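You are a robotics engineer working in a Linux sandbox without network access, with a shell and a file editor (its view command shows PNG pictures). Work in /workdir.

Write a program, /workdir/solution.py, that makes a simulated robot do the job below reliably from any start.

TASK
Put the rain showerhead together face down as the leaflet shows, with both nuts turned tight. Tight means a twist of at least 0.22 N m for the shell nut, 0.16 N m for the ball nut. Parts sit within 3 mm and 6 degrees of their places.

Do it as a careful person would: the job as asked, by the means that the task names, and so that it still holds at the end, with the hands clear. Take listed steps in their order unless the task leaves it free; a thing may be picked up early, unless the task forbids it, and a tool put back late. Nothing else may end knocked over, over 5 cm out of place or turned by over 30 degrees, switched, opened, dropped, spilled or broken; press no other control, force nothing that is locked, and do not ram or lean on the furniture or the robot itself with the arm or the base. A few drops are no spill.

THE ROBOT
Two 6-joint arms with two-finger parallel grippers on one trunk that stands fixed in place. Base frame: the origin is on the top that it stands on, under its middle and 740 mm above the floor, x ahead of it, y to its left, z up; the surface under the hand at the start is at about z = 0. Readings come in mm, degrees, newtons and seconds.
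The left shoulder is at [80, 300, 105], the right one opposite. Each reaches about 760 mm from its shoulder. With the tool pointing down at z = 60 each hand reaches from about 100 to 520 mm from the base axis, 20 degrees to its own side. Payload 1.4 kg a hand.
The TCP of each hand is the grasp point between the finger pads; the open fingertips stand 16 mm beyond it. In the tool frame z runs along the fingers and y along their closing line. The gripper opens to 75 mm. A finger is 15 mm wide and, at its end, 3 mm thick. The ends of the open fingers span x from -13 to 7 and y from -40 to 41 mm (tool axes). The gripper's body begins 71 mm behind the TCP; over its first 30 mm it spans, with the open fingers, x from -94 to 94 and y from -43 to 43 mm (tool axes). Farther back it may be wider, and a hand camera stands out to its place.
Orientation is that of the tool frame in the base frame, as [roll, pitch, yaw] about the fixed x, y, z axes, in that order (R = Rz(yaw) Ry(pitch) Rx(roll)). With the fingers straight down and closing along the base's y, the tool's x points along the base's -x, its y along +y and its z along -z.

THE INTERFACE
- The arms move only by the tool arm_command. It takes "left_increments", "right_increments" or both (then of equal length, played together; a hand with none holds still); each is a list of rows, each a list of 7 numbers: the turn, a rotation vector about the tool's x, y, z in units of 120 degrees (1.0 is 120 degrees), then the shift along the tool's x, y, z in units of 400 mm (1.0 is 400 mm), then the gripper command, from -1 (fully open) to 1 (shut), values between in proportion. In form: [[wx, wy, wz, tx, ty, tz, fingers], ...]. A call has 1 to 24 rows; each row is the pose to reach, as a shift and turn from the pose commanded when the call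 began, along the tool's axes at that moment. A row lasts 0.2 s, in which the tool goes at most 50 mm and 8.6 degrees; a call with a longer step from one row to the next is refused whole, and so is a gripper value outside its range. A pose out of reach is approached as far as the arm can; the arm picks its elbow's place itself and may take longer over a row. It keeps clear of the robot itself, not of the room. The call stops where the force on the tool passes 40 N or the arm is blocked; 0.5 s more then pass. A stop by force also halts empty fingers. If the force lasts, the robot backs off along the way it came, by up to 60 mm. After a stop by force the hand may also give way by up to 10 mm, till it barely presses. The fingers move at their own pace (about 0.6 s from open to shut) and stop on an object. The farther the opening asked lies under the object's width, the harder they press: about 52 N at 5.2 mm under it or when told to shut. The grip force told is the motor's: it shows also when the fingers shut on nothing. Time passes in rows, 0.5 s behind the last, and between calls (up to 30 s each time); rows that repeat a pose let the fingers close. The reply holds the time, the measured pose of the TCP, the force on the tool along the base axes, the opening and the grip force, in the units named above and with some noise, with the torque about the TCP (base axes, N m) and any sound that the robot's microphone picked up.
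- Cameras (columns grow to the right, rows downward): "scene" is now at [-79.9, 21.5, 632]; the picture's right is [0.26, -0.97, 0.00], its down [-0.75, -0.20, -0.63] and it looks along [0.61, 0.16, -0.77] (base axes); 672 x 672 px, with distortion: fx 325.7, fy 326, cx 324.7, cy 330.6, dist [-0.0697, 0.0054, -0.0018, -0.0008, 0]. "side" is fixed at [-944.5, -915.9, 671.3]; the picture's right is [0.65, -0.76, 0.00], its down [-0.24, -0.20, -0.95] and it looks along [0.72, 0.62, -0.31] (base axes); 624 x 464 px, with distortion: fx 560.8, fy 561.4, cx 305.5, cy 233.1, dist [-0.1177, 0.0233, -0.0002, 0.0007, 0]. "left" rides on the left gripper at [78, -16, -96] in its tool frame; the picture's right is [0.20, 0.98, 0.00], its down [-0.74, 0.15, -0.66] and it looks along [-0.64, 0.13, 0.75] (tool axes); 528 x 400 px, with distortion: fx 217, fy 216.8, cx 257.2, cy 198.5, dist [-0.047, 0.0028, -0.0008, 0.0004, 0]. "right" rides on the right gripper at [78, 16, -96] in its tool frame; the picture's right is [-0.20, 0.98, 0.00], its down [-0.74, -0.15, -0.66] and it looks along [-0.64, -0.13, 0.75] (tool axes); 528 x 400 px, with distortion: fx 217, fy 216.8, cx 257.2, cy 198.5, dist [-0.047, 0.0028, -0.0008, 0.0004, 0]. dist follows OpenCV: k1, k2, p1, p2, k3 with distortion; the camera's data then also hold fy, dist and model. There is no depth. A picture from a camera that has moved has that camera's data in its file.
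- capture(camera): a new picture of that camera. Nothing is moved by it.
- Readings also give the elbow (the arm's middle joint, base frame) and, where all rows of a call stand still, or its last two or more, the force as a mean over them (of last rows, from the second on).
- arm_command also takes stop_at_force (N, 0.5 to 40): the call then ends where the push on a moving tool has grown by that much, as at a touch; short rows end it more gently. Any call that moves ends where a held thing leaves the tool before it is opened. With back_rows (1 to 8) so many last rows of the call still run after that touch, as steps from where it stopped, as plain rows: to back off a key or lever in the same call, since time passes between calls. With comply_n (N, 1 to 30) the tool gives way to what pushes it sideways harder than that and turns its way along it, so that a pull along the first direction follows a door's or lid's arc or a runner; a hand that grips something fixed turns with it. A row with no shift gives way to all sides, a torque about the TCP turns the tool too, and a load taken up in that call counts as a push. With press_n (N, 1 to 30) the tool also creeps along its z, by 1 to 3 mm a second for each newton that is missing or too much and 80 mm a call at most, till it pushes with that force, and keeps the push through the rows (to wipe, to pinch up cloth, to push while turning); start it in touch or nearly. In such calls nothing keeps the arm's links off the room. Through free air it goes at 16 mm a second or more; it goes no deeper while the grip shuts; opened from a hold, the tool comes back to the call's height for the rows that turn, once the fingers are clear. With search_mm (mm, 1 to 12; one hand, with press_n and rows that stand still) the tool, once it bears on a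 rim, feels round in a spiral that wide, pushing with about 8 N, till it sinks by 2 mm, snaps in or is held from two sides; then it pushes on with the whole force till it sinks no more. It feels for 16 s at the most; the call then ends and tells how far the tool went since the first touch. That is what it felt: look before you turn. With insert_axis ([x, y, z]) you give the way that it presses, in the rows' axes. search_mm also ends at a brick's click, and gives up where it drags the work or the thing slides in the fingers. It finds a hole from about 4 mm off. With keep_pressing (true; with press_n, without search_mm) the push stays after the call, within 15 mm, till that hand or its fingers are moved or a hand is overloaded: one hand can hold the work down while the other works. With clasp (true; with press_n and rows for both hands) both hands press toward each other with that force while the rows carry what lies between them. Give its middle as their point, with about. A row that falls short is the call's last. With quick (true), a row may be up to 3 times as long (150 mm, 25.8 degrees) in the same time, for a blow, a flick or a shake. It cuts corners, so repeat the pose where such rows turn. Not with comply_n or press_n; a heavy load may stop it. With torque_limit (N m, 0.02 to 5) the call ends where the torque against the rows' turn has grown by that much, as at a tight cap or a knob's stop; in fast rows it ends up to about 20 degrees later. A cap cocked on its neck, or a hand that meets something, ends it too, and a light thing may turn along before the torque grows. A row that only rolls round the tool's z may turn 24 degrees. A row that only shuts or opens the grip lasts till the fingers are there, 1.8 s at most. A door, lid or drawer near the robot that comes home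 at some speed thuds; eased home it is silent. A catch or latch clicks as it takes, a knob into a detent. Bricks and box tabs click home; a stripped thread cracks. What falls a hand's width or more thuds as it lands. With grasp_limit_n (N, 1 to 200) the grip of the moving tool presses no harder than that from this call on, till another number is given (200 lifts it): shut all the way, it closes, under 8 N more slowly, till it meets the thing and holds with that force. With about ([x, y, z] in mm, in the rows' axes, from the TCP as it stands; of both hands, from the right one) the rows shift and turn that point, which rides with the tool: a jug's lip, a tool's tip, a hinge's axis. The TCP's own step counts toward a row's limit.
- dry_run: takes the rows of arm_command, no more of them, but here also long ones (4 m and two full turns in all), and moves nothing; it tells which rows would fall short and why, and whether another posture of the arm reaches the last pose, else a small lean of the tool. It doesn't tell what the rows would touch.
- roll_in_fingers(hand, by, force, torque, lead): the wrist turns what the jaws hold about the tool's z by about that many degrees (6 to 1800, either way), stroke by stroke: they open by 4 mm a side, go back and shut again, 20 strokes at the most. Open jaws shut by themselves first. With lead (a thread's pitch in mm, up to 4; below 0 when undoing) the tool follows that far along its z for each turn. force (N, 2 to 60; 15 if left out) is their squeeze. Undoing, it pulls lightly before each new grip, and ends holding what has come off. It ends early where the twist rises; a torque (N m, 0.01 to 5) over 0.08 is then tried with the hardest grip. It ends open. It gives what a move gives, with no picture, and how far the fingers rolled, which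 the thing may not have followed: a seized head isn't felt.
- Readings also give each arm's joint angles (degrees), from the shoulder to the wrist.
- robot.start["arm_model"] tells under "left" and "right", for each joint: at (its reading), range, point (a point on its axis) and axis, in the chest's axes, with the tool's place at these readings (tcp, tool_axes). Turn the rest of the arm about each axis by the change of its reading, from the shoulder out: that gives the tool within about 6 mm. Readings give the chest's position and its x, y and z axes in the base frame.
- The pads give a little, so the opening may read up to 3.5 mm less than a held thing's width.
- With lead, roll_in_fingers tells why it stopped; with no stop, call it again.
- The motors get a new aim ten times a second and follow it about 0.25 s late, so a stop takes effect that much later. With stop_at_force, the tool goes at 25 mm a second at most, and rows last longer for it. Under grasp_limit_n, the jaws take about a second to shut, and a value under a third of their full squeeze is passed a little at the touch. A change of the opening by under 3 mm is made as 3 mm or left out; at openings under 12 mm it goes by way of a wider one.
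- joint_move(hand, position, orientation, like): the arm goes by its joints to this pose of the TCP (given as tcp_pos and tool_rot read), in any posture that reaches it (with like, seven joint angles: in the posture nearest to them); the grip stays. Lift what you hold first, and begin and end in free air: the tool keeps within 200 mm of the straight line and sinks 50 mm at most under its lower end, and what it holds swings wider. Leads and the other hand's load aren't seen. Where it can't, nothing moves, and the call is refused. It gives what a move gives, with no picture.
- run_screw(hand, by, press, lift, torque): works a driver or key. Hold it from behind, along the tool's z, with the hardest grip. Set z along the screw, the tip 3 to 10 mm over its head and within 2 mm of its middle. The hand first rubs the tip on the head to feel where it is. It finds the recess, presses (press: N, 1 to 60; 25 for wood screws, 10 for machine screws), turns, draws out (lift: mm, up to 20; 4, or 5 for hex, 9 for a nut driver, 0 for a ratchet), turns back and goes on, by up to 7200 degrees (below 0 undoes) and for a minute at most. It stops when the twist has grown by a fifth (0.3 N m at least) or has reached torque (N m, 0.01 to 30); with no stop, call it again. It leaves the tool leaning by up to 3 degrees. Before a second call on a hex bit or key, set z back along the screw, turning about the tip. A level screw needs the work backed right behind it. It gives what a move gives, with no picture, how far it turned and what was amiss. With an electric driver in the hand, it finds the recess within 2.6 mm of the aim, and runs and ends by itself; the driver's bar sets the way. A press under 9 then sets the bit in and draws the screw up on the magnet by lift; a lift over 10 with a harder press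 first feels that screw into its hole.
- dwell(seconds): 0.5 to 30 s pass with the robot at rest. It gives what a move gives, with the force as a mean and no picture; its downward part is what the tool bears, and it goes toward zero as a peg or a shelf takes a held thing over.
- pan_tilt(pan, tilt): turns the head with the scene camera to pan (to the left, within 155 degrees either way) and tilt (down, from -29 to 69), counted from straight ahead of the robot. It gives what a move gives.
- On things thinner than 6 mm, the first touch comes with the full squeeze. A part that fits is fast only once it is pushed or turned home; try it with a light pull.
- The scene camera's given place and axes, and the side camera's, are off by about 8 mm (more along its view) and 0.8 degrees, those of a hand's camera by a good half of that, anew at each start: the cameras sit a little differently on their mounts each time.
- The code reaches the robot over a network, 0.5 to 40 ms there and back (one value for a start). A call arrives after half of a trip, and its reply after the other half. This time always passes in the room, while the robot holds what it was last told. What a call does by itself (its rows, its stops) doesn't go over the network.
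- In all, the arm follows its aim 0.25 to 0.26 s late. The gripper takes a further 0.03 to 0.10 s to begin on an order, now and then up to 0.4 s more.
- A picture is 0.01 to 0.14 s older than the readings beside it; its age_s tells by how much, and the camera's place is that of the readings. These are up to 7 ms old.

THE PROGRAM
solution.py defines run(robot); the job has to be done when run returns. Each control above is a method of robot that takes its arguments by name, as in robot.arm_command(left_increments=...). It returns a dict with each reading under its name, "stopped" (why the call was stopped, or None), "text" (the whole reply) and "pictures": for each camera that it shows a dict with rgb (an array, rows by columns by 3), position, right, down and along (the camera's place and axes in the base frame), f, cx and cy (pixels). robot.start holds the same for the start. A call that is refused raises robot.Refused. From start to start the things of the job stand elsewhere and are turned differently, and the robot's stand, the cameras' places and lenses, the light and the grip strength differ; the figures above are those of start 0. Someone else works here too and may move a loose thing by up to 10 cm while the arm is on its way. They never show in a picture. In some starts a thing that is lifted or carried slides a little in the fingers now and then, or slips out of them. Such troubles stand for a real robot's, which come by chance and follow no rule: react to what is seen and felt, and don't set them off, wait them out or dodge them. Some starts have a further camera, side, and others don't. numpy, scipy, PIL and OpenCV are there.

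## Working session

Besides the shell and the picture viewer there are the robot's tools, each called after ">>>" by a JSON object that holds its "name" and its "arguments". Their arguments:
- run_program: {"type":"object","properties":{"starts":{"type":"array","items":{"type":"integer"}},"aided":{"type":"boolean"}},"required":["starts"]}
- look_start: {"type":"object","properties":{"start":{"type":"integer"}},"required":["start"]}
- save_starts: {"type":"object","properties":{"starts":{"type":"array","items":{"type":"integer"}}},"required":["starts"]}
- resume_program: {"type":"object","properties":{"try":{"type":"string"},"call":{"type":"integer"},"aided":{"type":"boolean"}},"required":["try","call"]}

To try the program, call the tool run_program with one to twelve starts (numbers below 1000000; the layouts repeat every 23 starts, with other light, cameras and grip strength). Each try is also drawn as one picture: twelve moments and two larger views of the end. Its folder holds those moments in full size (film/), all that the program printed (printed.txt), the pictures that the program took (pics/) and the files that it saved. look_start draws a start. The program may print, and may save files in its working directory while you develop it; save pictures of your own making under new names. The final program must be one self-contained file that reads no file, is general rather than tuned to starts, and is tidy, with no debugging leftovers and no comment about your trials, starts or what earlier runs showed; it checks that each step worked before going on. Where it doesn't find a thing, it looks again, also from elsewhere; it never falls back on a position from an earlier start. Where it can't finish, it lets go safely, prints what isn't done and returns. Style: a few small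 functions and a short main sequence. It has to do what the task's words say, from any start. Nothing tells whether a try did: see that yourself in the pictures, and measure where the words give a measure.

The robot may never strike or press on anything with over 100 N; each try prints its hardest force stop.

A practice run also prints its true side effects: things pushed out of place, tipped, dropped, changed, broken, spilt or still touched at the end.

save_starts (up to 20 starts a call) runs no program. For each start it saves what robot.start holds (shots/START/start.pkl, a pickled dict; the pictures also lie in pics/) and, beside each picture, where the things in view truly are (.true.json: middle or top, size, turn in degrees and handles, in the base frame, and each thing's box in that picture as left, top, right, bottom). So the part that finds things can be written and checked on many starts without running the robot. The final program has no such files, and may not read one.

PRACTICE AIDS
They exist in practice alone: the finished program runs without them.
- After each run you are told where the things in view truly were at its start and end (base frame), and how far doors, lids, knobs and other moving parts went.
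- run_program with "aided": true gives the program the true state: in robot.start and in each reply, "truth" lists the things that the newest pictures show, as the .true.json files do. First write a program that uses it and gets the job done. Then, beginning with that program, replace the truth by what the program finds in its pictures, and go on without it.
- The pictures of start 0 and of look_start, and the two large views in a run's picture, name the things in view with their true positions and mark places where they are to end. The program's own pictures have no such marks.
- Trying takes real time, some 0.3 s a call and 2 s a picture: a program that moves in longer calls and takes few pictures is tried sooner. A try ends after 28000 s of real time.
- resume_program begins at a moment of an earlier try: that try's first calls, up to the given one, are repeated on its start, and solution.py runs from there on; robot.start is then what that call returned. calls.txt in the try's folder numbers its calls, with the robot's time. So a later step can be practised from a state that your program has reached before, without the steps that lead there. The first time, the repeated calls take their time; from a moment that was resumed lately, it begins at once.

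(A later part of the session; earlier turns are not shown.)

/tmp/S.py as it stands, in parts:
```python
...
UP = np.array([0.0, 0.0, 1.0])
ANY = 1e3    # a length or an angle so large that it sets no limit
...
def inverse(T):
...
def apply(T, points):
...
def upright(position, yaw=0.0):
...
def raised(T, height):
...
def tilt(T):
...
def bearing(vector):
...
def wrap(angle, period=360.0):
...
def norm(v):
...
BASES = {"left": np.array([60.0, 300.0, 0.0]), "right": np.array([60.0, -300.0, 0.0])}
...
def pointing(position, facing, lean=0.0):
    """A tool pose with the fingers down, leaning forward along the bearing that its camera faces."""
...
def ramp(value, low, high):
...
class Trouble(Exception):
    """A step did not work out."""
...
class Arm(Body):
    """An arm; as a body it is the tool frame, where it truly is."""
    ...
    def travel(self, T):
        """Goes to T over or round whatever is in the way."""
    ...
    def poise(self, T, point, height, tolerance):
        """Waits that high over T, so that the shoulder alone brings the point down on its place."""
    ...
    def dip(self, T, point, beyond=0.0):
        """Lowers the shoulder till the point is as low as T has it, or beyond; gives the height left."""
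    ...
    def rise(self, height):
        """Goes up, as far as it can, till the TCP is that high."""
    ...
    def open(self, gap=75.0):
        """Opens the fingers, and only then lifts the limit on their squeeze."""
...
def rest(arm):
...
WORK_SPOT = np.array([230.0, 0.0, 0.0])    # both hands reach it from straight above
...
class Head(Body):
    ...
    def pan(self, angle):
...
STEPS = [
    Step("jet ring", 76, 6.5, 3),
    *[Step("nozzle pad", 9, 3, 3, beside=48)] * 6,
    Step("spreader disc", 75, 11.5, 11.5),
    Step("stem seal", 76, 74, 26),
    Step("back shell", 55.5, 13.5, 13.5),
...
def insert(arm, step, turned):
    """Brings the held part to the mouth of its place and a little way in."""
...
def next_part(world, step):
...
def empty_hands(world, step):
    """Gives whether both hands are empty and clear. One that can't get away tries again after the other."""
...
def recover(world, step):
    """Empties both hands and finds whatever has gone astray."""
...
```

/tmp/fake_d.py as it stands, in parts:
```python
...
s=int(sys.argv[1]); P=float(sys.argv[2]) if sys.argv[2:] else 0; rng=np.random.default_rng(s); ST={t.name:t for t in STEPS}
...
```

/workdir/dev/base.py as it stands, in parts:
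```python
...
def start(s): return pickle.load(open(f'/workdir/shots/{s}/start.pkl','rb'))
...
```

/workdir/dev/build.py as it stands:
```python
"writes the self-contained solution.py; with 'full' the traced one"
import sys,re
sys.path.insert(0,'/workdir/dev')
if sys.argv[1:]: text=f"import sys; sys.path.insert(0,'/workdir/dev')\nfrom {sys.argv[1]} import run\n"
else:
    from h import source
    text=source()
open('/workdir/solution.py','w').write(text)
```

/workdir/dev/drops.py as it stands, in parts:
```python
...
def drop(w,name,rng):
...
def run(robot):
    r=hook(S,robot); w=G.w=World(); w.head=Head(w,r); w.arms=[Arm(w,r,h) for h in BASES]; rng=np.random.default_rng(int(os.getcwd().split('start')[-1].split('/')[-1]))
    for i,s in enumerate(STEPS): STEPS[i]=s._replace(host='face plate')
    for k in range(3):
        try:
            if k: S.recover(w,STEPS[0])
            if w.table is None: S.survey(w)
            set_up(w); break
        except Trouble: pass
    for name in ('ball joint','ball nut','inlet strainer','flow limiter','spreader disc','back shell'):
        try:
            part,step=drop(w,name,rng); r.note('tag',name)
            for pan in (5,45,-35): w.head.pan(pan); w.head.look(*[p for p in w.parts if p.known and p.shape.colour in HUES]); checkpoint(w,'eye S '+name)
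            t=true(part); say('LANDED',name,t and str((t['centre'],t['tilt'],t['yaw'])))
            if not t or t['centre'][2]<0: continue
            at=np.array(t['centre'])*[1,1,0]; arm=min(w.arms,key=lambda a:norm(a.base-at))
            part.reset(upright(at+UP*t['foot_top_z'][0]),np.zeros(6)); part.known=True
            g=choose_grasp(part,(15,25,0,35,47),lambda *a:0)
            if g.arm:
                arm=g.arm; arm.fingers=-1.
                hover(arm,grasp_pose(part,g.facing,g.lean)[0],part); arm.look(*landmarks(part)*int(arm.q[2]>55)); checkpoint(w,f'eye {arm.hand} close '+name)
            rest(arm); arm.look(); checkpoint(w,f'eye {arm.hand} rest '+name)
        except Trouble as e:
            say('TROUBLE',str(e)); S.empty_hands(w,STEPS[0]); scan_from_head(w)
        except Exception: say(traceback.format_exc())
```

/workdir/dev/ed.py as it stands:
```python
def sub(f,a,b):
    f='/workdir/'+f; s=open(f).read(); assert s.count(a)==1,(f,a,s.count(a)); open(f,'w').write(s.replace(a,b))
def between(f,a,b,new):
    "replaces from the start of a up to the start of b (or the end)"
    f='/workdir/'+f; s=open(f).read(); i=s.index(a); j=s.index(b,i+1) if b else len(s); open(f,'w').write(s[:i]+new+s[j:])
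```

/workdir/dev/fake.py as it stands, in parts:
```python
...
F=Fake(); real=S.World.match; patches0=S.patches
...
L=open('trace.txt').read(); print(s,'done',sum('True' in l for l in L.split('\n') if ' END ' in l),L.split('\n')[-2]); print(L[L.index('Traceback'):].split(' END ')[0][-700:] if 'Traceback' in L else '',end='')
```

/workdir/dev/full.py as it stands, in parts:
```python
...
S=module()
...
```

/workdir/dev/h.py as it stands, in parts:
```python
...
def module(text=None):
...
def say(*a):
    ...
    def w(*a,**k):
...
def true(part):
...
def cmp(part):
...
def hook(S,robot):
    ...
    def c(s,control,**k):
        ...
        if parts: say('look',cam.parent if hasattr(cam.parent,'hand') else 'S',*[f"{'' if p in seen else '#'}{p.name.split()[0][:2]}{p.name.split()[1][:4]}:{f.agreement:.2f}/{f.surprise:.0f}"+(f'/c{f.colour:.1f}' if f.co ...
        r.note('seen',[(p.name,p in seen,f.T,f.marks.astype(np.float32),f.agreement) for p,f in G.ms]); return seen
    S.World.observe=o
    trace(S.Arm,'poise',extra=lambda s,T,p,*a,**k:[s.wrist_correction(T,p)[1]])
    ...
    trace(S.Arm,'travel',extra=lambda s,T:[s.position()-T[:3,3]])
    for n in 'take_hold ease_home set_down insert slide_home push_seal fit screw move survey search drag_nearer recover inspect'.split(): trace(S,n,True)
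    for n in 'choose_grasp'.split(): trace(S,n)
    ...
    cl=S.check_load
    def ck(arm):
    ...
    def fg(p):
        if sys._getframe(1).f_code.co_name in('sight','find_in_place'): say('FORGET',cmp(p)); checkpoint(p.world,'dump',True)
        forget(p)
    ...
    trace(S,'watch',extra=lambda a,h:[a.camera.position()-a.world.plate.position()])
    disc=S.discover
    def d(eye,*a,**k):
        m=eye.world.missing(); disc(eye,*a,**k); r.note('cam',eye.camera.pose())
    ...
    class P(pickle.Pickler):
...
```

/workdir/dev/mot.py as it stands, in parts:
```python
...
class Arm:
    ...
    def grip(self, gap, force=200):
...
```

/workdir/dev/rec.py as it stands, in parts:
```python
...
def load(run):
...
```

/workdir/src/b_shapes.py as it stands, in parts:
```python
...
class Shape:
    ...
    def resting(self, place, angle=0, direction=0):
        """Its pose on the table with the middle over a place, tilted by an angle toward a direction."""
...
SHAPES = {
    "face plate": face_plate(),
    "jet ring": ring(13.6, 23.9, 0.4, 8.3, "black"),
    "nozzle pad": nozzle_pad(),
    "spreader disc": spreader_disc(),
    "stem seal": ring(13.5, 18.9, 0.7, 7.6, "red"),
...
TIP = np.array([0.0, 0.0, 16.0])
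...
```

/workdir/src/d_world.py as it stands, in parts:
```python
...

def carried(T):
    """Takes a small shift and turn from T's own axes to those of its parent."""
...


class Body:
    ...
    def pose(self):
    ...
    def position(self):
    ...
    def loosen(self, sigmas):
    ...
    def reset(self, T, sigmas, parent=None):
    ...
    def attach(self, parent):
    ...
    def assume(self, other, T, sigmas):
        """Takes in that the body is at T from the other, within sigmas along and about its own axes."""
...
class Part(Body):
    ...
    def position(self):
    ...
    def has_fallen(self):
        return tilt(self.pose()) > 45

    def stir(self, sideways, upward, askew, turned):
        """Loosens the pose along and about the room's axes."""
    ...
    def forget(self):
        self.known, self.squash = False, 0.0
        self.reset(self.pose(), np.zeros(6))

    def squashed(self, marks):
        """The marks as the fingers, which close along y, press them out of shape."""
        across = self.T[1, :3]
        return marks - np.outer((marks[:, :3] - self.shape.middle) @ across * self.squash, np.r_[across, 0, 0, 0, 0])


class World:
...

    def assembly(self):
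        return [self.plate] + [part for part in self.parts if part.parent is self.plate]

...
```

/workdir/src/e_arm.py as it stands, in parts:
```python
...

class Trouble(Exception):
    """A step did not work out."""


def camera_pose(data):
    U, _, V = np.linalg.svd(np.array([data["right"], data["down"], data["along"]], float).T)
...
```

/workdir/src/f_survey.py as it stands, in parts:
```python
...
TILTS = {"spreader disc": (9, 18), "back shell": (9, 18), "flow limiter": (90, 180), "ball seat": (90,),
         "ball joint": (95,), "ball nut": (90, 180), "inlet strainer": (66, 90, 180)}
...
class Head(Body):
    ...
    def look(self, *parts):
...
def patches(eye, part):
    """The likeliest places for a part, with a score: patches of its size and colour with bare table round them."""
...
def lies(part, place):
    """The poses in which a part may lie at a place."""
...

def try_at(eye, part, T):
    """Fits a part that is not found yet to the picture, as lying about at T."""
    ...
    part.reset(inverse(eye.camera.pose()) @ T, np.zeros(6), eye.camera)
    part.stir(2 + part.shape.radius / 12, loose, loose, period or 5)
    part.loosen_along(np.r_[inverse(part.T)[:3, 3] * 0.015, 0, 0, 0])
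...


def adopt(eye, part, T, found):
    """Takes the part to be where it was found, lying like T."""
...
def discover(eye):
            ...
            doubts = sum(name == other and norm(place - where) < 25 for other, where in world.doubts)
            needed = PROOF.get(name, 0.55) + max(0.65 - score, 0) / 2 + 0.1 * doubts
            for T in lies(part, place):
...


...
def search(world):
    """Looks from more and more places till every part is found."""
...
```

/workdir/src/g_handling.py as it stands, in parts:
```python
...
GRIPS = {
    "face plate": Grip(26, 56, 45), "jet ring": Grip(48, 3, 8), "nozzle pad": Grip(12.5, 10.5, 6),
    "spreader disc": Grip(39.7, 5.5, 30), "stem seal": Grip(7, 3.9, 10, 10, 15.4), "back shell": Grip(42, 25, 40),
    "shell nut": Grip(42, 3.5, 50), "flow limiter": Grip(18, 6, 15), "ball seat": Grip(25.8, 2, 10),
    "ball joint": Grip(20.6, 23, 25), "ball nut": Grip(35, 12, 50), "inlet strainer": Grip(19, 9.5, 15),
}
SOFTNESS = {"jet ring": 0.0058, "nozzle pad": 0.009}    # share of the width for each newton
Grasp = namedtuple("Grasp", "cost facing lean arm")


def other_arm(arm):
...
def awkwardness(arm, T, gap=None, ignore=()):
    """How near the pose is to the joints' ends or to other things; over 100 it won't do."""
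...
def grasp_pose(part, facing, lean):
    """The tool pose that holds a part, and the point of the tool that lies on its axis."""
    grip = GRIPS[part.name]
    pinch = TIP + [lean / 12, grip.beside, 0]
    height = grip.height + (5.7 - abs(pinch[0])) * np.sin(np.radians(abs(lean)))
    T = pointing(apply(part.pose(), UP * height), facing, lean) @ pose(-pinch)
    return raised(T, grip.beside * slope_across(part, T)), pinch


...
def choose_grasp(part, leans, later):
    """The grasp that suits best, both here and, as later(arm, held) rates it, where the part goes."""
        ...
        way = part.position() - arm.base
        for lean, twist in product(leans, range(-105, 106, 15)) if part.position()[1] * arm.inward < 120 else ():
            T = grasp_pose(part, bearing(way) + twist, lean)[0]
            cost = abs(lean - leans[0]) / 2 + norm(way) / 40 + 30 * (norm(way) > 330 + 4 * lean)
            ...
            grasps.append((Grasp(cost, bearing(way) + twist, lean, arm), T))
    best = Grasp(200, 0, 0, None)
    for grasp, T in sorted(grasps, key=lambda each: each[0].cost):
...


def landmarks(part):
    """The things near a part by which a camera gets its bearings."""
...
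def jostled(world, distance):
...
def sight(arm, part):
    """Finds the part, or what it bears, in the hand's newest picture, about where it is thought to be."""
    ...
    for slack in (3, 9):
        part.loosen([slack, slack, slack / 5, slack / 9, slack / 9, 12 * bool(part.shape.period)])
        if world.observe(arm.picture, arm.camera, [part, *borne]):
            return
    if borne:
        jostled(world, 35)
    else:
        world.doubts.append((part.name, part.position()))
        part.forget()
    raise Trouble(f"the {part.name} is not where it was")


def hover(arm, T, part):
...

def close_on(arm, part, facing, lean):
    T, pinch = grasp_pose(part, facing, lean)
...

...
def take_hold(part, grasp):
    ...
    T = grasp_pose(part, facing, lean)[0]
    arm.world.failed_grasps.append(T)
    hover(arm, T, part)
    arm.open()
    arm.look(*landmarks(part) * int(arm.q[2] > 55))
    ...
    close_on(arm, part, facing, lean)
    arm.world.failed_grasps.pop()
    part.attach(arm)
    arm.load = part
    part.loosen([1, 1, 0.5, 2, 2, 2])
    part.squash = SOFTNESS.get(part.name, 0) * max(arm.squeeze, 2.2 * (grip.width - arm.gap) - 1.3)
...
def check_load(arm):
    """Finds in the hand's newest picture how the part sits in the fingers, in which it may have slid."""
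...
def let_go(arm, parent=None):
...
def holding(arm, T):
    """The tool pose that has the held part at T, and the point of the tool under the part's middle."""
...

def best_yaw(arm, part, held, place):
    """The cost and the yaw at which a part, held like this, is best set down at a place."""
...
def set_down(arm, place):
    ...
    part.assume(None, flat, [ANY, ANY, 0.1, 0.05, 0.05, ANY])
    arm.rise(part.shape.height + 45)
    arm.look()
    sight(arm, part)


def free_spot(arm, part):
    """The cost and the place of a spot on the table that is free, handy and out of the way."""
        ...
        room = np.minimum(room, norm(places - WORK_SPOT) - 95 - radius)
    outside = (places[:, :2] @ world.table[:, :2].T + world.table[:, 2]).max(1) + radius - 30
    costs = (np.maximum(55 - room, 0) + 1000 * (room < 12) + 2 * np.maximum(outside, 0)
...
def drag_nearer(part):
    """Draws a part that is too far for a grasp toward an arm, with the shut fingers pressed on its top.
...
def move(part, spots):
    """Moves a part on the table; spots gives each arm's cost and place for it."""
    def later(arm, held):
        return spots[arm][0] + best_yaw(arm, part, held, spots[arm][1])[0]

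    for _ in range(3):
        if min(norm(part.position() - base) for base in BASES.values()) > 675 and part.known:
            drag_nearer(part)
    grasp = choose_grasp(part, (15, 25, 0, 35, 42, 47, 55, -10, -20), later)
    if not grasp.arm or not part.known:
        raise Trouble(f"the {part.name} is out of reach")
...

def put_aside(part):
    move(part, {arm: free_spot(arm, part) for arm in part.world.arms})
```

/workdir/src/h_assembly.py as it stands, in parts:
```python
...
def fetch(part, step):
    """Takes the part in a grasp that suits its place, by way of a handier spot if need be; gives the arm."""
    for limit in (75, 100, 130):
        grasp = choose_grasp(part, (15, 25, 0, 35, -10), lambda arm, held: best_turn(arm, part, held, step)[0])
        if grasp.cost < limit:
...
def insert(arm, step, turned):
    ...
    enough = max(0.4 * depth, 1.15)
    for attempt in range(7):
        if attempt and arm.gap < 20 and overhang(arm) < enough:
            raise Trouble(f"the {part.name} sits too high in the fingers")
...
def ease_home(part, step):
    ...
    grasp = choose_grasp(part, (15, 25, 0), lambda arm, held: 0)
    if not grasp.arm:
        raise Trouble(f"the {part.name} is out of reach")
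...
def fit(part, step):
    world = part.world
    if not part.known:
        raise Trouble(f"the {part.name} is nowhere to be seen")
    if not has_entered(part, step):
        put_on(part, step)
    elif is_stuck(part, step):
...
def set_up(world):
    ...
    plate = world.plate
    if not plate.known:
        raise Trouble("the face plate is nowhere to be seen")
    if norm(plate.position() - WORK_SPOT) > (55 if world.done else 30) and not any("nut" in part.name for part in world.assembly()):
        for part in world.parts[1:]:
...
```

```bash
cd /workdir/dev; python - <<'E'
from ed import *
g='src/g_handling.py'
sub(g,'''Grasp = namedtuple("Grasp", "cost facing lean arm")
''','''Grasp = namedtuple("Grasp", "cost facing lean arm")
LEANS = (15, 25, 0, 35, 42, 47, 55, -10, -20)    # the first suits best
''')
sub(g,'''    grip = GRIPS[part.name]
    pinch = TIP + [lean / 12, grip.beside, 0]
''','''    grip = GRIPS[part.name]
    if part.has_fallen():
        point, pinch = np.maximum(apply(part.pose(), UP * (grip.height + 2)), [-ANY, -ANY, 9]), TIP - 4 * UP
        return pointing(point, facing, lean) @ pose(-pinch), pinch
    pinch = TIP + [lean / 12, grip.beside, 0]
''')
sub(g,'''        for lean, twist in product(leans, range(-105, 106, 15)) if part.position()[1] * arm.inward < 120 else ():
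''','''        twists = np.arange(-105, 106, 15) + part.has_fallen() * wrap(bearing(part.pose()[:3, 2]) - bearing(way), 15)
        for lean, twist in product(leans, twists) if part.position()[1] * arm.inward < 120 else ():
''')
sub(g,'''        part.loosen([slack, slack, slack / 5, slack / 9, slack / 9, 12 * bool(part.shape.period)])
''','''        part.stir(slack, slack / 5, slack / 9, 12)
''')
sub(g,'''    else:
        world.doubts.append((part.name, part.position()))
        part.forget()
    raise Trouble(f"the {part.name} is not where it was")
''','''    else:
        part.doubt()
    raise Trouble(f"the {part.name} is not where it was")
''')
sub(g,'''def close_on(''','''def examine(part):
    """Looks from two sides at how a part lies."""
    def evidence(found):
        return (found.agreement - found.surprise / 150 - 0.4) * len(found.marks) if found and found.colour > 0.5 else 0

    poses, across = lies(part, part.position()), np.zeros(3)
    weights = 6.0 * np.eye(len(poses))[0]
    for _ in range(2):
        place = part.position()
        part.reset(part.shape.resting(place), np.zeros(6))
        _, facing, lean, arm = choose_grasp(part, LEANS, lambda arm, held: 60 * abs(held[1, :3] @ across))
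        if not arm:
            part.doubt()
            raise Trouble(f"the {part.name} is out of reach")
        T = grasp_pose(part, facing, lean)[0]
        rest(other_arm(arm))
        arm.fingers, across = -1.0, T[:3, 1]
        hover(arm, T, part)
        arm.look(*landmarks(part) * int(arm.q[2] > 55))
        finds = [try_at(arm, part, T) for T in lies(part, place)]
        weights += [evidence(found) for found in finds]
        best = weights.argmax()
        if evidence(finds[best]) < 3:
            part.doubt()
            raise Trouble(f"the {part.name} is not where it was")
        adopt(arm, part, poses[best], finds[best])
    part.upset = part.has_fallen()


def close_on(''')
sub(g,'''    arm.world.failed_grasps.append(T)
''','''    arm.world.failed_grasps.append(T)
    part.upset = True
''')
sub(g,'''    arm.world.failed_grasps.pop()
    part.attach(arm)
    arm.load = part
''','''    arm.world.failed_grasps.pop()
    part.attach(arm)
    arm.load = part
''')
between(g,'def best_yaw','def free_spot','''def best_stance(arm, part, held, place):
    """The cost and the pose in which a part, held like this, is best set down at a place.

    One that has fallen over and can't be stood up in this grasp is laid ready for the next.
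    """
    stances = [(0, upright(place, yaw)) for yaw in range(0, 360, 20)]
    for direction, spin in product((90, 135, 180, 225, 270), (90, -90)) if part.has_fallen() else ():
        lying = part.shape.resting(place, 90, bearing(place - arm.base) + direction)
        stances.append((90, lying @ upright(0, spin - bearing(held[1]))))
    return min(((cost + awkwardness(arm, T @ inverse(held), GRIPS[part.name].width + 15, [part]), T) for cost, T in stances),
               key=lambda each: each[0])


def set_down(arm, place):
    part, was_fallen = arm.load, arm.load.has_fallen()
    T = best_stance(arm, part, part.T, place)[1]
    arm.travel(holding(arm, raised(T, 25))[0])
    arm.look()
    check_load(arm)
    arm.poise(*holding(arm, T), 6, 5)
    arm.dip(*holding(arm, T), beyond=2)
    let_go(arm)
    part.assume(None, part.shape.resting(part.position(), tilt(T), bearing(part.T[:3, 0])), [ANY, ANY, 0.1, 0.05, 0.05, ANY])
    arm.rise(part.shape.height + 45)
    if not was_fallen:
        arm.look()
        sight(arm, part)
        part.upset = False


''')
sub(g,'''    part.assume(None, part.shape.resting(part.position(), tilt(T), bearing(part.T[:3, 0])), [ANY, ANY, 0.1, 0.05, 0.05, ANY])
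    arm.rise(part.shape.height + 45)
    if not was_fallen:
''','''    arm.rise(part.shape.height + 45)
    if not was_fallen:
        part.assume(None, part.shape.resting(part.position(), 0, bearing(part.T[:3, 0])), [ANY, ANY, 0.1, 0.05, 0.05, ANY])
''')
sub(g,'best_yaw(arm, part, held, spots','best_stance(arm, part, held, spots')
sub(g,'choose_grasp(part, (15, 25, 0, 35, 42, 47, 55, -10, -20), later)','choose_grasp(part, LEANS + (-35, -42) * part.has_fallen(), later)')
between(g,'def put_aside',None,'''def put_aside(part):
    move(part, {arm: free_spot(arm, part) for arm in part.world.arms})


def stand_up(part):
    """Makes sure that a part on the table has not fallen over."""
    for _ in range(5):
        if part.upset and part.name in TILTS and not part.parent:
            examine(part)
        if not part.has_fallen():
            return
        put_aside(part)
    raise Trouble(f"the {part.name} does not stay upright")
''')
sub('src/d_world.py','''        self.reset(self.pose(), np.zeros(6))

    def squashed''','''        self.reset(self.pose(), np.zeros(6))

    def doubt(self):
        self.world.doubts.append((self.name, self.position()))
        self.forget()

    def squashed''')
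sub('src/d_world.py','return tilt(self.pose()) > 45','return bool(tilt(self.pose()) > 45)')
sub('src/d_world.py','''    def assembly(self):''','''    def beyond_table(self, places):
        """How far places lie outside the stretch of table on which the parts were laid out."""
        return 0 if self.table is None else np.maximum(places[..., :2] @ self.table[:, :2].T + self.table[:, 2], -ANY).max(-1)

    def assembly(self):''')
sub('src/d_world.py','np.maximum(places[..., :2] @ self.table[:, :2].T + self.table[:, 2], -ANY).max(-1)','(places[..., :2] @ self.table[:, :2].T + self.table[:, 2]).max(-1)')
sub(g,'(places[:, :2] @ world.table[:, :2].T + world.table[:, 2]).max(1) + radius','world.beyond_table(places) + radius')
sub('src/f_survey.py','/ 2 + 0.1 * doubts','/ 2 + 0.1 * (doubts + ramp(world.beyond_table(place), 80, 160))')
h='src/h_assembly.py'
sub(h,'''    for limit in (75, 100, 130):
''','''    stand_up(part)
    for limit in (75, 100, 130):
''')
sub(h,'''                put_aside(part)
        move(plate''','''                stand_up(part)
                put_aside(part)
        move(plate''')
sub(h,'for attempt in range(7):\n        try','for attempt in range(9):\n        try')
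E
cat plan.py | head -30; cat fake.py
```

```text
"offline: what the planner does on every layout"
import sys; sys.path.insert(0,'/workdir/dev')
from h import *
from lays import layout
S=module(); globals().update({k:v for k,v in vars(S).items() if k[0]!='_'})
for s in map(int,sys.argv[1:]):
    r=types.SimpleNamespace(start=pickle.load(open(f'/workdir/shots/{s}/start.pkl','rb'))); w=World(); w.arms=[Arm(w,r,h) for h in BASES]; out=[]; t0=time.time()
    for t in layout(s):
        p=[p for p in w.missing() if p.name==t['name']][0]; p.known=True; p.reset(upright(np.array(t['centre'])*[1,1,0],t['yaw']),[1]*6)
    w.table=ConvexHull(np.array([p.position() for p in w.parts if p.known]+[a.position() for a in w.arms]+list(BASES.values()))[:,:2]).equations
    def pk(part,g):
        g.arm.load=part; part.T=inverse(grasp_pose(part,g.facing,g.lean)[0])@part.pose(); part.parent=g.arm; out.append(f'{part.name.split()[1]}{g.arm.hand[0].upper()}{g.lean}'+(f':{g.cost:.0f}' if g.cost>60 else '')); return g.arm
    def dg(p): b=min(BASES.values(),key=lambda b:norm(p.position()-b)); p.T=pose(-140*unit(p.position()-b))@p.T; out.append("DRAG")
    def sd(arm,place,*a):
        p=arm.load; p.reset(upright(place,S.best_yaw(arm,p,p.T,place)[1]),[1]*6); arm.load=None; out[-1]='('+out[-1]+')'
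    S.pick=pk; S.set_down=sd; S.Arm.clears_body=lambda s,T:True; S.drag_nearer=dg
    try: S.set_up(w)
    except Trouble as e: out.append('!'+str(e))
    out.append('|')
    for step in STEPS:
        p=min((p for p in w.parts if p.name==step.name and p not in w.done),key=lambda p:norm(p.position()-WORK_SPOT)); turned=0
        try:
            if p.known: a=S.fetch(p,step); turned=S.best_turn(a,p,p.T,step)[1]; a.load=None
        except Trouble as e: out.append('!'+str(e))
        p.reset(upright(UP*step.seat,turned)@pose([step.beside,0,0]),[1]*6,w.plate); w.done.append(p)
    print(s,f'{time.time()-t0:.0f}s',' '.join(out),flush=True)
"offline smoke test: ideal robot, truth-based matches. usage: fake.py START [drop probability]"
import sys; sys.path.insert(0,'/workdir/dev')
from h import *
from lays import layout
import full; S=full.S; globals().update({k:v for k,v in vars(S).items() if k[0]!='_'})
s=int(sys.argv[1]); P=float(sys.argv[2]) if sys.argv[2:] else 0; rng=np.random.default_rng(s); ST={t.name:t for t in STEPS}
class Fake:
    class Refused(Exception): pass
    def __init__(r):
        r.start=pickle.load(open(f'/workdir/shots/{s}/start.pkl','rb')); r.t=0
        r.T={h:pose(r.start[h+'_tcp_pos'],Rotation.from_euler('xyz',r.start[h+'_tool_rot'],degrees=True).as_matrix()) for h in BASES}; r.aim=dict(r.T)
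        r.gap={h:75. for h in BASES}; r.held={h:None for h in BASES}; L=layout(s)
        if not any(t['name']=='ball nut' for t in L): L=L+[dict(name='ball nut',centre=[560,560,0],yaw=0)]
        r.P=[types.SimpleNamespace(name=t['name'],T=upright(np.array(t['centre'])*[1,1,0],t['yaw']),n=0) for t in L]
    def reply(r,**k):
        r.t+=1; d=dict(clock=r.t,stopped=None,text='clock',truth=[dict(name=p.name,centre=apply(p.T,SHAPES[p.name].middle).round().tolist(),yaw=bearing(p.T[:3,0]),tilt=0,foot_top_z=[round(p.T[2,3])]) for p in r.P],**k)
        for h in BASES: d.update({h+'_tcp_pos':r.T[h][:3,3],h+'_tool_rot':Rotation.from_matrix(r.T[h][:3,:3]).as_euler('xyz',degrees=True),h+'_finger_gap':r.gap[h],h+'_gripper_force':5.,h+'_wrist_force':[0,0,0.],h+'_moment':[0,0,0.]})
        return d
    def go(r,h,T):
        r.aim[h]=T; q0,a=(joints_for(pose(-BASES[h])@X) for X in(r.T[h],T)); f=FRICTION+BINDING*abs(gravity_torques(a)); p=r.held[h]
        if p and 'nut' in p.name and p.n>3 and p.T[2,3]>40: f[5]+=4.5
        r.T[h]=pose(BASES[h])@forward(np.clip(q0,a-f,a+f))
        if p: p.T=r.T[h]@p.rel
    def drop(r,h):
        p=r.held[h]; r.held[h]=None; pl=r.P[0].T; X=inverse(pl)@p.T
        if p.name in ST and abs(norm(X[:2,3])-ST[p.name].beside)<9:
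            t=ST[p.name]; p.T=pl@nearest_place(t,X,t.release if t.torque and p.n<=3 or 'seal' in p.name else t.seat)
        else: p.T=upright(p.T[:3,3]*[1,1,0],bearing(p.T[:3,0]))
    def arm_command(r,**k):
        for h in BASES:
            A=last=r.aim[h]
            for row in np.array(k.get(h+'_increments',[])):
                T=nudged(A,np.r_[row[3:6]*400,row[:3]*120]); d=difference(last,T); last=T; m=3 if k.get('quick') else 1
                if norm(d[:3])>50*m or norm(d[3:])>8.6*m: raise r.Refused(f'long step {d}')
                r.go(h,T); g=(1-row[6])*37.5
                if r.held[h] and (g>r.gap[h] or rng.random()<P and norm(d[:3])>10 and norm((T-r.P[0].T)[:2,3])>130): r.drop(h)
                if not r.held[h]:
                    for p in r.P[::-1]:
                        G_=GRIPS[p.name]
                        if g<G_.width<r.gap[h] and norm(apply(p.T,UP*G_.height)-apply(r.T[h],TIP+[0,G_.beside,0]))<8: r.held[h]=p; p.n+=1; p.rel=inverse(r.T[h])@p.T; g=G_.width-1; break
                        if g==0 and norm(apply(p.T,UP*SHAPES[p.name].height)-apply(r.T[h],TIP))<30: p.T[:2,3]=apply(r.T[h],TIP)[:2]
                        if 'seal' in p.name and p.T[2,3]>30 and 27<g<31 and apply(T,TIP)[2]<40: p.T[2,3]=26
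                    r.gap[h]=g
        return r.reply()
    def joint_move(r,hand,position,orientation): r.go(hand,pose(position,Rotation.from_euler('xyz',orientation,degrees=True).as_matrix())); return r.reply()
    def pan_tilt(r,**k): return r.reply()
    def dwell(r,**k): return r.reply()
    def dry_run(r,**k): return dict(text='every row is in reach')
    def capture(r,camera): return r.reply(pictures={camera:r.start['pictures'][camera]})
F=Fake(); real=S.World.match; patches0=S.patches
def match(w,pic,cam,part,*a,**k):
    if rng.random()<.1: real(w,pic,cam,part,*a,**k)
    E,H=part.seen_from(cam); C=H@w.spread@H.T; p=min((p for p in F.P if p.name==part.name),key=lambda p:norm((p.T-part.pose())[:3,3])); T=inverse(cam.pose())@p.T
    if not pic.shows(T[None,:3,3],-10)[0]: return None
    per=part.shape.period; y=bearing((inverse(T)@E)[:3,0]); T=T@upright(0,y-wrap(y,per) if per else y); d=difference(E,T); su=d@np.linalg.solve(C+np.eye(6)*.5,d); ok=su<25
    return types.SimpleNamespace(T=T,information=np.diag([9,9,9,1,1,per>0]),tug=np.zeros(6),marks=part.shape.marks,surprise=su,agreement=.9 if ok else .1,colour=1.,good=ok)
def patches(eye,shape):
    if rng.random()<.1: patches0(eye,shape)
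    return [(1,p.T[:3,3]) for p in F.P if SHAPES[p.name] is shape and p.T[2,3]<1]
S.World.match=match; S.patches=patches; pr=S.Arm.pressing; S.Arm.pressing=lambda *a:pr(*a)*.01
os.makedirs(f'/tmp/fake/{s}',exist_ok=True); os.chdir(f'/tmp/fake/{s}'); full.run(F)
L=open('trace.txt').read(); print(s,'done',sum('True' in l for l in L.split('\n') if ' END ' in l),L.split('\n')[-2]); print(L[L.index('Traceback'):].split(' END ')[0][-700:] if 'Traceback' in L else '',end='')
```

```bash
cd /workdir/dev; python - <<'E'
from ed import *
g='src/g_handling.py'
between(g,'def examine','def close_on(','''def examine(part):
    """Looks from two sides at how a part lies."""
    def evidence(found):
        return (found.agreement - found.surprise / 150 - 0.4) * len(found.marks) if found and found.colour > 0.5 else 0

    poses, across = lies(part, part.position()), np.zeros(3)
    weights = 6 * np.eye(len(poses))[0]
    for _ in range(2):
        part.reset(poses[0], np.zeros(6))
        _, facing, lean, arm = choose_grasp(part, LEANS, lambda arm, held: 60 * abs(held[1, :3] @ across))
        if not arm:
            raise part.doubted("out of reach")
        view = grasp_pose(part, facing, lean)[0]
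        rest(other_arm(arm))
        part.known, arm.fingers, across = True, -1.0, view[:3, 1]
        hover(arm, view, part)
        arm.look(*landmarks(part) * int(arm.q[2] > 55))
        finds = [try_at(arm, part, T, 5) for T in poses]
        weights += [evidence(found) for found in finds]
    best = weights.argmax()
    if weights[best] < 16 or not finds[best]:
        raise part.doubted("not where it was")
    adopt(arm, part, poses[best], finds[best])
    part.upset = part.has_fallen()


''')
sub(g,'''    if borne:
        jostled(world, 35)
    else:
        part.doubt()
    raise Trouble(f"the {part.name} is not where it was")
''','''    if not borne:
        raise part.doubted("not where it was")
    jostled(world, 35)
    raise Trouble("the work is not where it was")
''')
sub('src/d_world.py','''    def doubt(self):
        self.world.doubts.append((self.name, self.position()))
        self.forget()
''','''    def doubted(self, why):
        """Forgets the part, distrusts the place where it was thought to be, and gives the trouble to raise."""
        self.world.doubts.append((self.name, self.position()))
        self.forget()
        return Trouble(f"the {self.name} is {why}")
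''')
sub('src/e_arm.py','''class Trouble(Exception):
    """A step did not work out."""


''','')
sub('src/d_world.py','''def carried(T):''','''class Trouble(Exception):
    """A step did not work out."""


def carried(T):''')
sub('src/f_survey.py','def try_at(eye, part, T):','def try_at(eye, part, T, slack=2):')
sub('src/f_survey.py','part.stir(2 + part','part.stir(slack + part')
sub(g,'''    part.forget()
    search(world)
''','''    part.forget()
    part.upset |= not wide
    search(world)
''')
sub(g,'''    for _ in range(3):
        if min(norm(part.position() - base) for base in BASES.values()) > 675 and part.known:
            drag_nearer(part)
''','')
sub(g,'if not grasp.arm or not part.known:','if not grasp.arm:')
between(g,'def stand_up',None,'''def make_ready(part):
    """Makes sure that a part on the table is within reach and has not fallen over."""
    for _ in range(7):
        if not part.known:
            raise Trouble(f"the {part.name} is nowhere to be seen")
        if min(norm(part.position() - base) for base in BASES.values()) > 675:
            drag_nearer(part)
        elif part.upset and part.name in TILTS and not part.parent:
            examine(part)
            if part.has_fallen():
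                put_aside(part)
        else:
            return
    raise Trouble(f"the {part.name} can't be got hold of")
''')
h='src/h_assembly.py'
sub(h,'''    stand_up(part)
    for limit''','''    for limit''')
sub(h,'''    if not part.known:
        raise Trouble(f"the {part.name} is nowhere to be seen")
    if not has_entered''','''    make_ready(part)
    if not has_entered''')
sub(h,'''    if not plate.known:
        raise Trouble("the face plate is nowhere to be seen")
''','''    make_ready(plate)
''')
sub(h,'''                if not part.known:
                    raise Trouble(f"the {part.name} may still be in the way")
                stand_up(part)
''','''                make_ready(part)
''')
f='dev/fake.py'
sub(f,'''        else: p.T=upright(p.T[:3,3]*[1,1,0],bearing(p.T[:3,0]))''','''        else:
            sh=SHAPES[p.name]; c=apply(p.T,sh.middle); A=(0,*TILTS.get(p.name,()))
            if c[2]>50 and A[1:]: p.T=sh.resting(c,rng.choice(A[1:]),rng.random()*360); print('fell',p.name,round(tilt(p.T)),round(bearing(p.T[:3,2])),c.round())
            elif tilt(p.T)>45: p.T=sh.resting(c,min(A,key=lambda a:abs(a-tilt(p.T))),bearing(p.T[:3,2])); print('laid',p.name,round(bearing(p.T[:3,2])),c.round())
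            else: p.T=upright(c*[1,1,0],bearing(p.T[:3,0]))''')
sub(f,'''def patches(eye,shape):
    if rng.random()<.1: patches0(eye,shape)
    return [(1,p.T[:3,3]) for p in F.P if SHAPES[p.name] is shape and p.T[2,3]<1]''','''def patches(eye,part):
    if rng.random()<.1: patches0(eye,part)
    return [(1,apply(p.T,part.shape.middle)) for p in F.P if p.name==part.name and (p is F.P[0] or norm((p.T-F.P[0].T)[:2,3])>60)]''')
sub(f,"TIP+[0,G_.beside,0]))<8:","TIP+[0,G_.beside,0]))<10:")
sub('dev/h.py',"drag_nearer recover inspect'","drag_nearer recover inspect examine'")
sub('dev/h.py',"in('sight','find_in_place')","in('doubted','find_in_place')")
sub('dev/h.py',"    disc=S.discover\n","""    adopt=S.adopt
    def ad(eye,p,T,f):
        adopt(eye,p,T,f); L=sys._getframe(1).f_locals
        if 'weights' in L: say('LIES',cmp(p),*[f"t{S.tilt(L['poses'][i]):.0f}d{S.bearing(L['poses'][i][:3,2]):.0f}:{L['weights'][i]:.0f}" for i in np.argsort(-L['weights'])[:6]])
    S.adopt=ad
    disc=S.discover
""")
E
cd ..; (python dev/fake.py 14 0.03 & python dev/fake.py 21 0.04; wait) 2>&1 | tail -50
```

```text
jet ring: the jet ring is not in the hand
jet ring: the jet ring is not in the hand
jet ring: the jet ring is not in the hand
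nozzle pad: the nozzle pad is not in the hand
nozzle pad: the nozzle pad is not in the hand
fell back shell 9 -54 [670. 335.  84.]
back shell: the back shell is not in the hand
shell nut: the shell nut is not in the hand
flow limiter: the flow limiter is not in the hand
fell ball joint 95 75 [331. 184.  99.]
ball joint: the ball joint is not in the hand
14 done 16 1141  927 TIME real 38.88 cpu 38.80
jet ring: the nozzle pad is not in the hand
jet ring: the nozzle pad is not in the hand
jet ring: the nozzle pad is not in the hand
jet ring: the nozzle pad is nowhere to be seen
jet ring: the nozzle pad is nowhere to be seen
jet ring: the nozzle pad is nowhere to be seen
jet ring: the nozzle pad is nowhere to be seen
jet ring: the nozzle pad is nowhere to be seen
jet ring: the nozzle pad is nowhere to be seen
Not fitted: jet ring, nozzle pad, nozzle pad, nozzle pad, nozzle pad, nozzle pad, nozzle pad, spreader disc, stem seal, back shell, shell nut, flow limiter, ball seat, ball joint, ball nut, inlet strainer
21 done 0  899  756 TIME real 58.78 cpu 58.83
```

```bash
cd /workdir/dev; sed -i 's/upright(place,S.best_yaw(arm,p,p.T,place)\[1\])/S.best_stance(arm,p,p.T,place)[1]/; s/if p.known: a=S.fetch/if p.known: S.make_ready(p); a=S.fetch/' plan.py; cat > plan2.py <<'E'
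"offline: standing up fallen parts"
import sys; sys.path.insert(0,'/workdir/dev')
from h import *
S=module(); globals().update({k:v for k,v in vars(S).items() if k[0]!='_'})
r=types.SimpleNamespace(start=pickle.load(open(f'/workdir/shots/1/start.pkl','rb'))); w=World(); w.arms=[Arm(w,r,h) for h in BASES]
w.plate.known=True; w.plate.reset(upright(WORK_SPOT),[1]*6); w.table=ConvexHull([[60,300],[60,-300],[550,-300],[550,400],[300,600]]).equations
def pk(part,g):
    g.arm.load=part; part.held=inverse(grasp_pose(part,g.facing,g.lean)[0])@part.pose(); out.append(f'{g.arm.hand[0].upper()}{g.lean}/{wrap(g.facing-bearing(part.position()-g.arm.base)):.0f}:{g.cost:.0f}'); return g.arm
def sd(arm,place):
    p=arm.load; arm.load=None; T=S.best_stance(arm,p,p.held,place)[1]; H=T@inverse(p.held); p.reset(T,[1]*6); out[-1]+=f'>{np.degrees(np.arcsin(-H[2,0])):.0f}'
    if tilt(T)>45: p.reset(p.shape.resting(place,TILTS[p.name][0],bearing(T[:3,2])),[1]*6)
S.pick=pk; S.set_down=sd; S.Arm.clears_body=lambda s,T:True
def ex(p): p.upset=p.has_fallen()
S.examine=ex
for name,a in (('flow limiter',90),('flow limiter',180),('ball joint',95),('ball nut',90),('inlet strainer',66),('inlet strainer',180)):
  p=next(p for p in w.parts if p.name==name)
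  for at in ([330,130,0],[480,20,0],[200,-220,0]):
    out=[]
    for d in range(0,360,60) if a<180 else [0]:
        p.known=p.upset=True; p.reset(p.shape.resting(np.array(at),a,d),[1]*6)
        try: make_ready(p)
        except Trouble as e: out.append('!')
        out.append('|')
    print(name,a,at[:2],*out)
  p.known=False
E
time python plan2.py
```

```text
flow limiter 90 [330, 130] L15/32:116>15 L15/-90:110>15 L15/0:98>15 L15/0:98>15 L15/0:98>15 L15/0:98>15 L15/0:98>15 ! | L15/-88:112>15 L15/0:98>15 L15/0:98>15 L15/0:98>15 L15/0:98>15 L15/0:98>15 L15/0:98>15 ! | L15/-28:104>15 L15/0:98>15 L15/0:98>15 L15/0:98>15 L15/0:98>15 L15/0:98>15 L15/0:98>15 ! | L15/32:104>15 L15/0:98>15 L15/0:98>15 L15/0:98>15 L15/0:98>15 L15/0:98>15 L15/0:98>15 ! | L15/92:112>15 L15/0:98>15 L15/0:98>15 L15/0:98>15 L15/0:98>15 L15/0:98>15 L15/0:98>15 ! | L15/-28:116>15 L15/-90:110>15 L15/0:98>15 L15/0:98>15 L15/0:98>15 L15/0:98>15 L15/0:98>15 ! |
flow limiter 90 [480, 20] L15/34:161>15 L15/-90:110>15 L15/0:98>15 L15/0:98>15 L15/0:98>15 L15/0:98>15 L15/0:98>15 ! | R25/23:162>25 R15/-90:110>15 R15/-0:98>15 R15/-0:98>15 R15/-0:98>15 R15/-0:98>15 R15/-0:98>15 ! | L15/-26:146>15 L15/0:98>15 L15/0:98>15 L15/0:98>15 L15/0:98>15 L15/0:98>15 L15/0:98>15 ! | L15/34:148>15 L15/0:98>15 L15/0:98>15 L15/0:98>15 L15/0:98>15 L15/0:98>15 L15/0:98>15 ! | R25/23:148>25 R15/-0:98>15 R15/-0:98>15 R15/-0:98>15 R15/-0:98>15 R15/-0:98>15 R15/-0:98>15 ! | L15/-26:159>15 L15/-90:110>15 L15/0:98>15 L15/0:98>15 L15/0:98>15 L15/0:98>15 L15/0:98>15 ! |
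flow limiter 90 [200, -220] R15/-30:113>15 R15/90:110>15 R15/-0:98>15 R15/-0:98>15 R15/-0:98>15 R15/-0:98>15 R15/-0:98>15 ! | R-10/30:121>-10 R15/-90:110>15 R15/-0:98>15 R15/-0:98>15 R15/-0:98>15 R15/-0:98>15 R15/-0:98>15 ! | R15/-90:109>15 R15/-0:98>15 R15/-0:98>15 R15/-0:98>15 R15/-0:98>15 R15/-0:98>15 R15/-0:98>15 ! | R15/-30:101>15 R15/-0:98>15 R15/-0:98>15 R15/-0:98>15 R15/-0:98>15 R15/-0:98>15 R15/-0:98>15 ! | R-10/30:112>-10 R15/-0:98>15 R15/-0:98>15 R15/-0:98>15 R15/-0:98>15 R15/-0:98>15 R15/-0:98>15 ! | R15/90:109>15 R15/-0:98>15 R15/-0:98>15 R15/-0:98>15 R15/-0:98>15 R15/-0:98>15 R15/-0:98>15 ! |
flow limiter 180 [330, 130] ! |
flow limiter 180 [480, 20] ! |
flow limiter 180 [200, -220] ! |
ball joint 95 [330, 130] L15/32:117>20 L15/-90:110>10 L47/0:78>-48 | L15/-88:112>10 L47/0:78>-48 | L47/-28:88>-48 | L47/32:89>-48 | L15/92:112>10 L47/0:78>-48 | L15/-28:117>20 L15/-90:110>10 L47/0:78>-48 |
ball joint 95 [480, 20] L15/34:163>20 L15/-90:110>10 L47/0:78>-48 | R25/23:165>30 R15/-90:111>10 R47/-0:78>-48 | L47/-26:94>-48 | L47/34:109>-48 | R47/23:124>-48 | L15/-26:162>20 L15/-90:110>10 L47/0:78>-48 |
ball joint 95 [200, -220] R15/-30:114>20 R15/90:110>10 R47/-0:77>-48 | R-10/30:120>-5 R15/-90:110>10 R47/-0:77>-48 | R15/-90:109>10 R47/-0:77>-48 | R15/-30:101>10 R47/-0:77>-48 | R-10/30:112>-15 R47/-0:77>-48 | R15/90:109>10 R47/-0:77>-48 |
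ball nut 90 [330, 130] L15/32:116>15 L-42/90:110>48 | L47/-88:93>-43 | L47/-28:73>-43 | L47/32:74>-43 | L15/92:112>15 L47/0:63>-43 | L15/-28:116>15 L-42/90:110>48 |
ball nut 90 [480, 20] L15/34:161>15 L-42/90:110>48 | L-42/109:144>46 | L47/-26:80>-43 | L47/34:86>-43 | R47/23:109>-43 | R-42/-112:146>46 |
ball nut 90 [200, -220] R-42/-30:69>48 | R-42/30:69>48 | R-42/90:76>48 | R47/-30:87>-43 | R-10/30:112>-10 R47/-0:63>-43 | R-42/-90:75>48 |
inlet strainer 66 [330, 130] L-20/32:70>46 | L42/-88:43>-24 | L42/-28:32>-24 | L42/32:33>-24 | L35/92:53>-31 | L-20/-28:70>46 |
inlet strainer 66 [480, 20] L25/34:156>1 L35/-90:42>-31 | L47/-71:100>-18 | L47/-26:59>-19 | L47/34:64>-19 | R42/23:69>-24 | R42/68:114>-23 |
inlet strainer 66 [200, -220] R-20/-30:36>46 | R-20/30:36>46 | R-20/90:42>46 | R42/-30:39>-24 | R35/45:64>-29 | R-20/-90:42>46 |
inlet strainer 180 [330, 130] ! |
inlet strainer 180 [480, 20] ! |
inlet strainer 180 [200, -220] ! |
real	1m32.661s
user	1m32.601s
sys	0m0.052s
```

```bash
cd /workdir/dev; python - <<'E'
from ed import *
g='src/g_handling.py'
between(g,'def best_stance','def set_down','''def best_stance(arm, part, held, place):
    """The cost and the pose in which a part, held like this, is best set down at a place.

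    One that has fallen over is left to tip the last degrees by itself: onto its foot, or else ready for another grasp.
    """
    stances, angles = [], (0, 12, 90, 104) if part.has_fallen() else (0,)
    for angle, direction, spin in product(angles, range(-180, 180, 20), (90, -90)[:len(angles)]):
        T = part.shape.resting(place, angle, bearing(arm.base - place) + direction) @ upright(0, spin - bearing(held[1]))
        if angle < 90 or abs(direction) <= 100:
            cost = angle + abs(direction) / 5 * (angle >= 90)
            stances.append((cost + awkwardness(arm, T @ inverse(held), GRIPS[part.name].width + 15, [part]), T))
    return min(stances, key=lambda each: each[0])


''')
sub(g,'LEANS + (-35, -42) * part','LEANS + (-30, -36) * part')
E
time python plan2.py | cut -c1-260
```

```text
flow limiter 90 [330, 130] L15/32:133>15 L42/-80:62>-36 | L42/-88:65>-36 | L42/-28:54>-36 | L42/32:54>-36 | L42/92:96>-36 | L15/-28:133>15 L42/-80:62>-36 |
flow limiter 90 [480, 20] L15/34:178>15 L42/-80:62>-36 | L47/-71:125>-29 | L47/-26:82>-31 | L47/34:83>-31 | R42/23:90>-36 | R-36/-112:141>40 |
flow limiter 90 [200, -220] R-36/-30:51>42 | R-36/30:51>42 | R-36/90:57>42 | R42/-30:58>-36 | R42/45:109>-34 | R-36/-90:57>42 |
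flow limiter 180 [330, 130] L42/2:147>-34 L42/60:82>-36 |
flow limiter 180 [480, 20] L47/4:173>-29 L42/-40:55>-36 |
flow limiter 180 [200, -220] R42/-30:157>-34 R42/-60:82>-36 |
ball joint 95 [330, 130] L-30/47:134>50 | L42/-88:65>-41 | L42/-28:54>-41 | L42/32:55>-41 | L42/92:94>-41 | L15/-28:134>20 L42/-80:63>-41 |
ball joint 95 [480, 20] L15/34:180>20 L42/-80:63>-41 | L47/-71:119>-34 | L47/-26:75>-36 | L47/34:90>-36 | R42/23:90>-41 | R-30/-112:138>50 |
ball joint 95 [200, -220] R-36/-30:47>47 | R-36/30:47>47 | R-36/90:54>47 | R42/-30:63>-41 | R42/45:88>-39 | R-36/-90:54>47 |
ball nut 90 [330, 130] L-30/47:131>46 | L42/-88:62>-36 | L42/-28:51>-36 | L42/32:52>-36 | L42/92:77>-36 | L15/-28:133>15 L42/-80:60>-36 |
ball nut 90 [480, 20] L15/34:178>15 L42/-80:60>-36 | L47/-71:104>-29 | L47/-26:60>-31 | L47/34:67>-31 | R42/23:87>-36 | R-30/-112:136>46 |
ball nut 90 [200, -220] R-36/-30:47>42 | R-36/30:47>42 | R-36/90:54>42 | R42/-30:62>-36 | R47/45:89>-29 | R-36/-90:54>42 |
inlet strainer 66 [330, 130] L-20/32:67>46 | L42/-88:43>-24 | L42/-28:32>-24 | L42/32:33>-24 | L25/92:46>-29 | L-20/-28:67>46 |
inlet strainer 66 [480, 20] L25/34:173>1 L42/-80:41>-24 | L-10/94:98>44 | L47/-26:58>-19 | L47/34:63>-19 | R42/23:68>-24 | R42/68:114>-23 |
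inlet strainer 66 [200, -220] R-30/-30:32>36 | R-30/30:32>36 | R-30/90:38>36 | R25/-30:35>-29 | R35/45:64>-29 | R-30/-90:38>36 |
inlet strainer 180 [330, 130] L42/2:147>-34 L35/60:39>-31 |
inlet strainer 180 [480, 20] L47/4:173>-29 L42/-40:34>-24 |
inlet strainer 180 [200, -220] R42/-30:157>-34 R35/-60:39>-31 |
real	1m47.212s
user	1m47.155s
sys	0m0.046s
```

```bash
cd /workdir/dev; python - <<'E'
from ed import *
sub('src/g_handling.py','best = Grasp(200, 0, 0, None)','best = Grasp(200 + 50 * part.has_fallen(), 0, 0, None)')
between('dev/drops.py',"    for name in ('ball joint'",None,'''    for name in ('ball joint','inlet strainer','flow limiter','ball nut','spreader disc'):
        dropped=False; step=next(s for s in STEPS if s.name==name); part=next_part(w,step)
        for k in range(5):
            try:
                if k: S.recover(w,step)
                S.make_ready(part)
                if not dropped:
                    drop(w,name,rng); dropped=True; w.head.pan(5); w.head.look(); t=true(part); say('LANDED',name,t and str((t['centre'],t['tilt']))); continue
                if tilt(part.pose())>3: S.put_aside(part)
                say('RESULT',k,cmp(part)); break
            except Trouble as e: say('TROUBLE',str(e))
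            except Exception: say(traceback.format_exc())
    S.empty_hands(w,step)
''')
E
cat /tmp/fake_d.py | head -5; cd ..; python dev/build.py drops; (python dev/fake.py 14 0.01 & (sed 's/import full; S=full.S/import drops as full; S=full.S/' dev/fake.py > /tmp/fake_d.py; python /tmp/fake_d.py 5; grep -E 'RESULT|TROUB|LANDED' /tmp/fake/5/trace.txt); wait) 2>&1 | tail -30
```

```text
"offline smoke test: ideal robot, truth-based matches. usage: fake.py START [drop probability]"
import sys; sys.path.insert(0,'/workdir/dev')
from h import *
from lays import layout
import drops as full; S=full.S; globals().update({k:v for k,v in vars(S).items() if k[0]!='_'})
fell ball joint 95 143 [363. 131.  90.]
fell inlet strainer 90 -71 [379. 164. 118.]
laid inlet strainer -77 [353. 426.   7.]
fell ball nut 90 -14 [396. 202. 112.]
laid ball nut 65 [375.  86.  16.]
fell spreader disc 18 -177 [404. 283. 100.]
5 done 0  388  341 travel L [249.3 316.6 140. ] = None [2] [ 0.  -0.3 -0.1]
 120  100 LANDED ball joint ([363.0, 131.0, 12.0], 0)
 151  130 RESULT 1 ball joint: est [311.4 149.4  19.3] tilt 0.0 true [311 149  19] y-131 t0
 169  146 LANDED inlet strainer ([379.0, 164.0, 10.0], 0)
 223  199 RESULT 1 inlet strainer: est [355.  427.2   7.7] tilt 0.0 true [355 427   8] y141 t0
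 246  216 LANDED flow limiter ([210.0, -152.0, 6.0], 0)
 264  225 RESULT 1 flow limiter: est [ 210.2 -151.8    5.6] tilt 0.0 true [ 210 -152    6] y-37 t0
 285  242 LANDED ball nut ([396.0, 202.0, 17.0], 0)
 337  293 RESULT 1 ball nut: est [374.5  87.3  15.9] tilt 0.0 true [375  87  16] y66 t0
 356  310 LANDED spreader disc ([404.0, 283.0, 27.0], 0)
 384  337 RESULT 1 spreader disc: est [334.3 294.3   7. ] tilt 0.0 true [334 294   7] y-175 t0
fell back shell 9 -78 [369. 311.  93.]
back shell: the back shell is not in the hand
fell inlet strainer 90 162 [568. 477. 130.]
inlet strainer: the inlet strainer is not in the hand
14 done 16  972  810 TIME real 32.61 cpu 32.66
```

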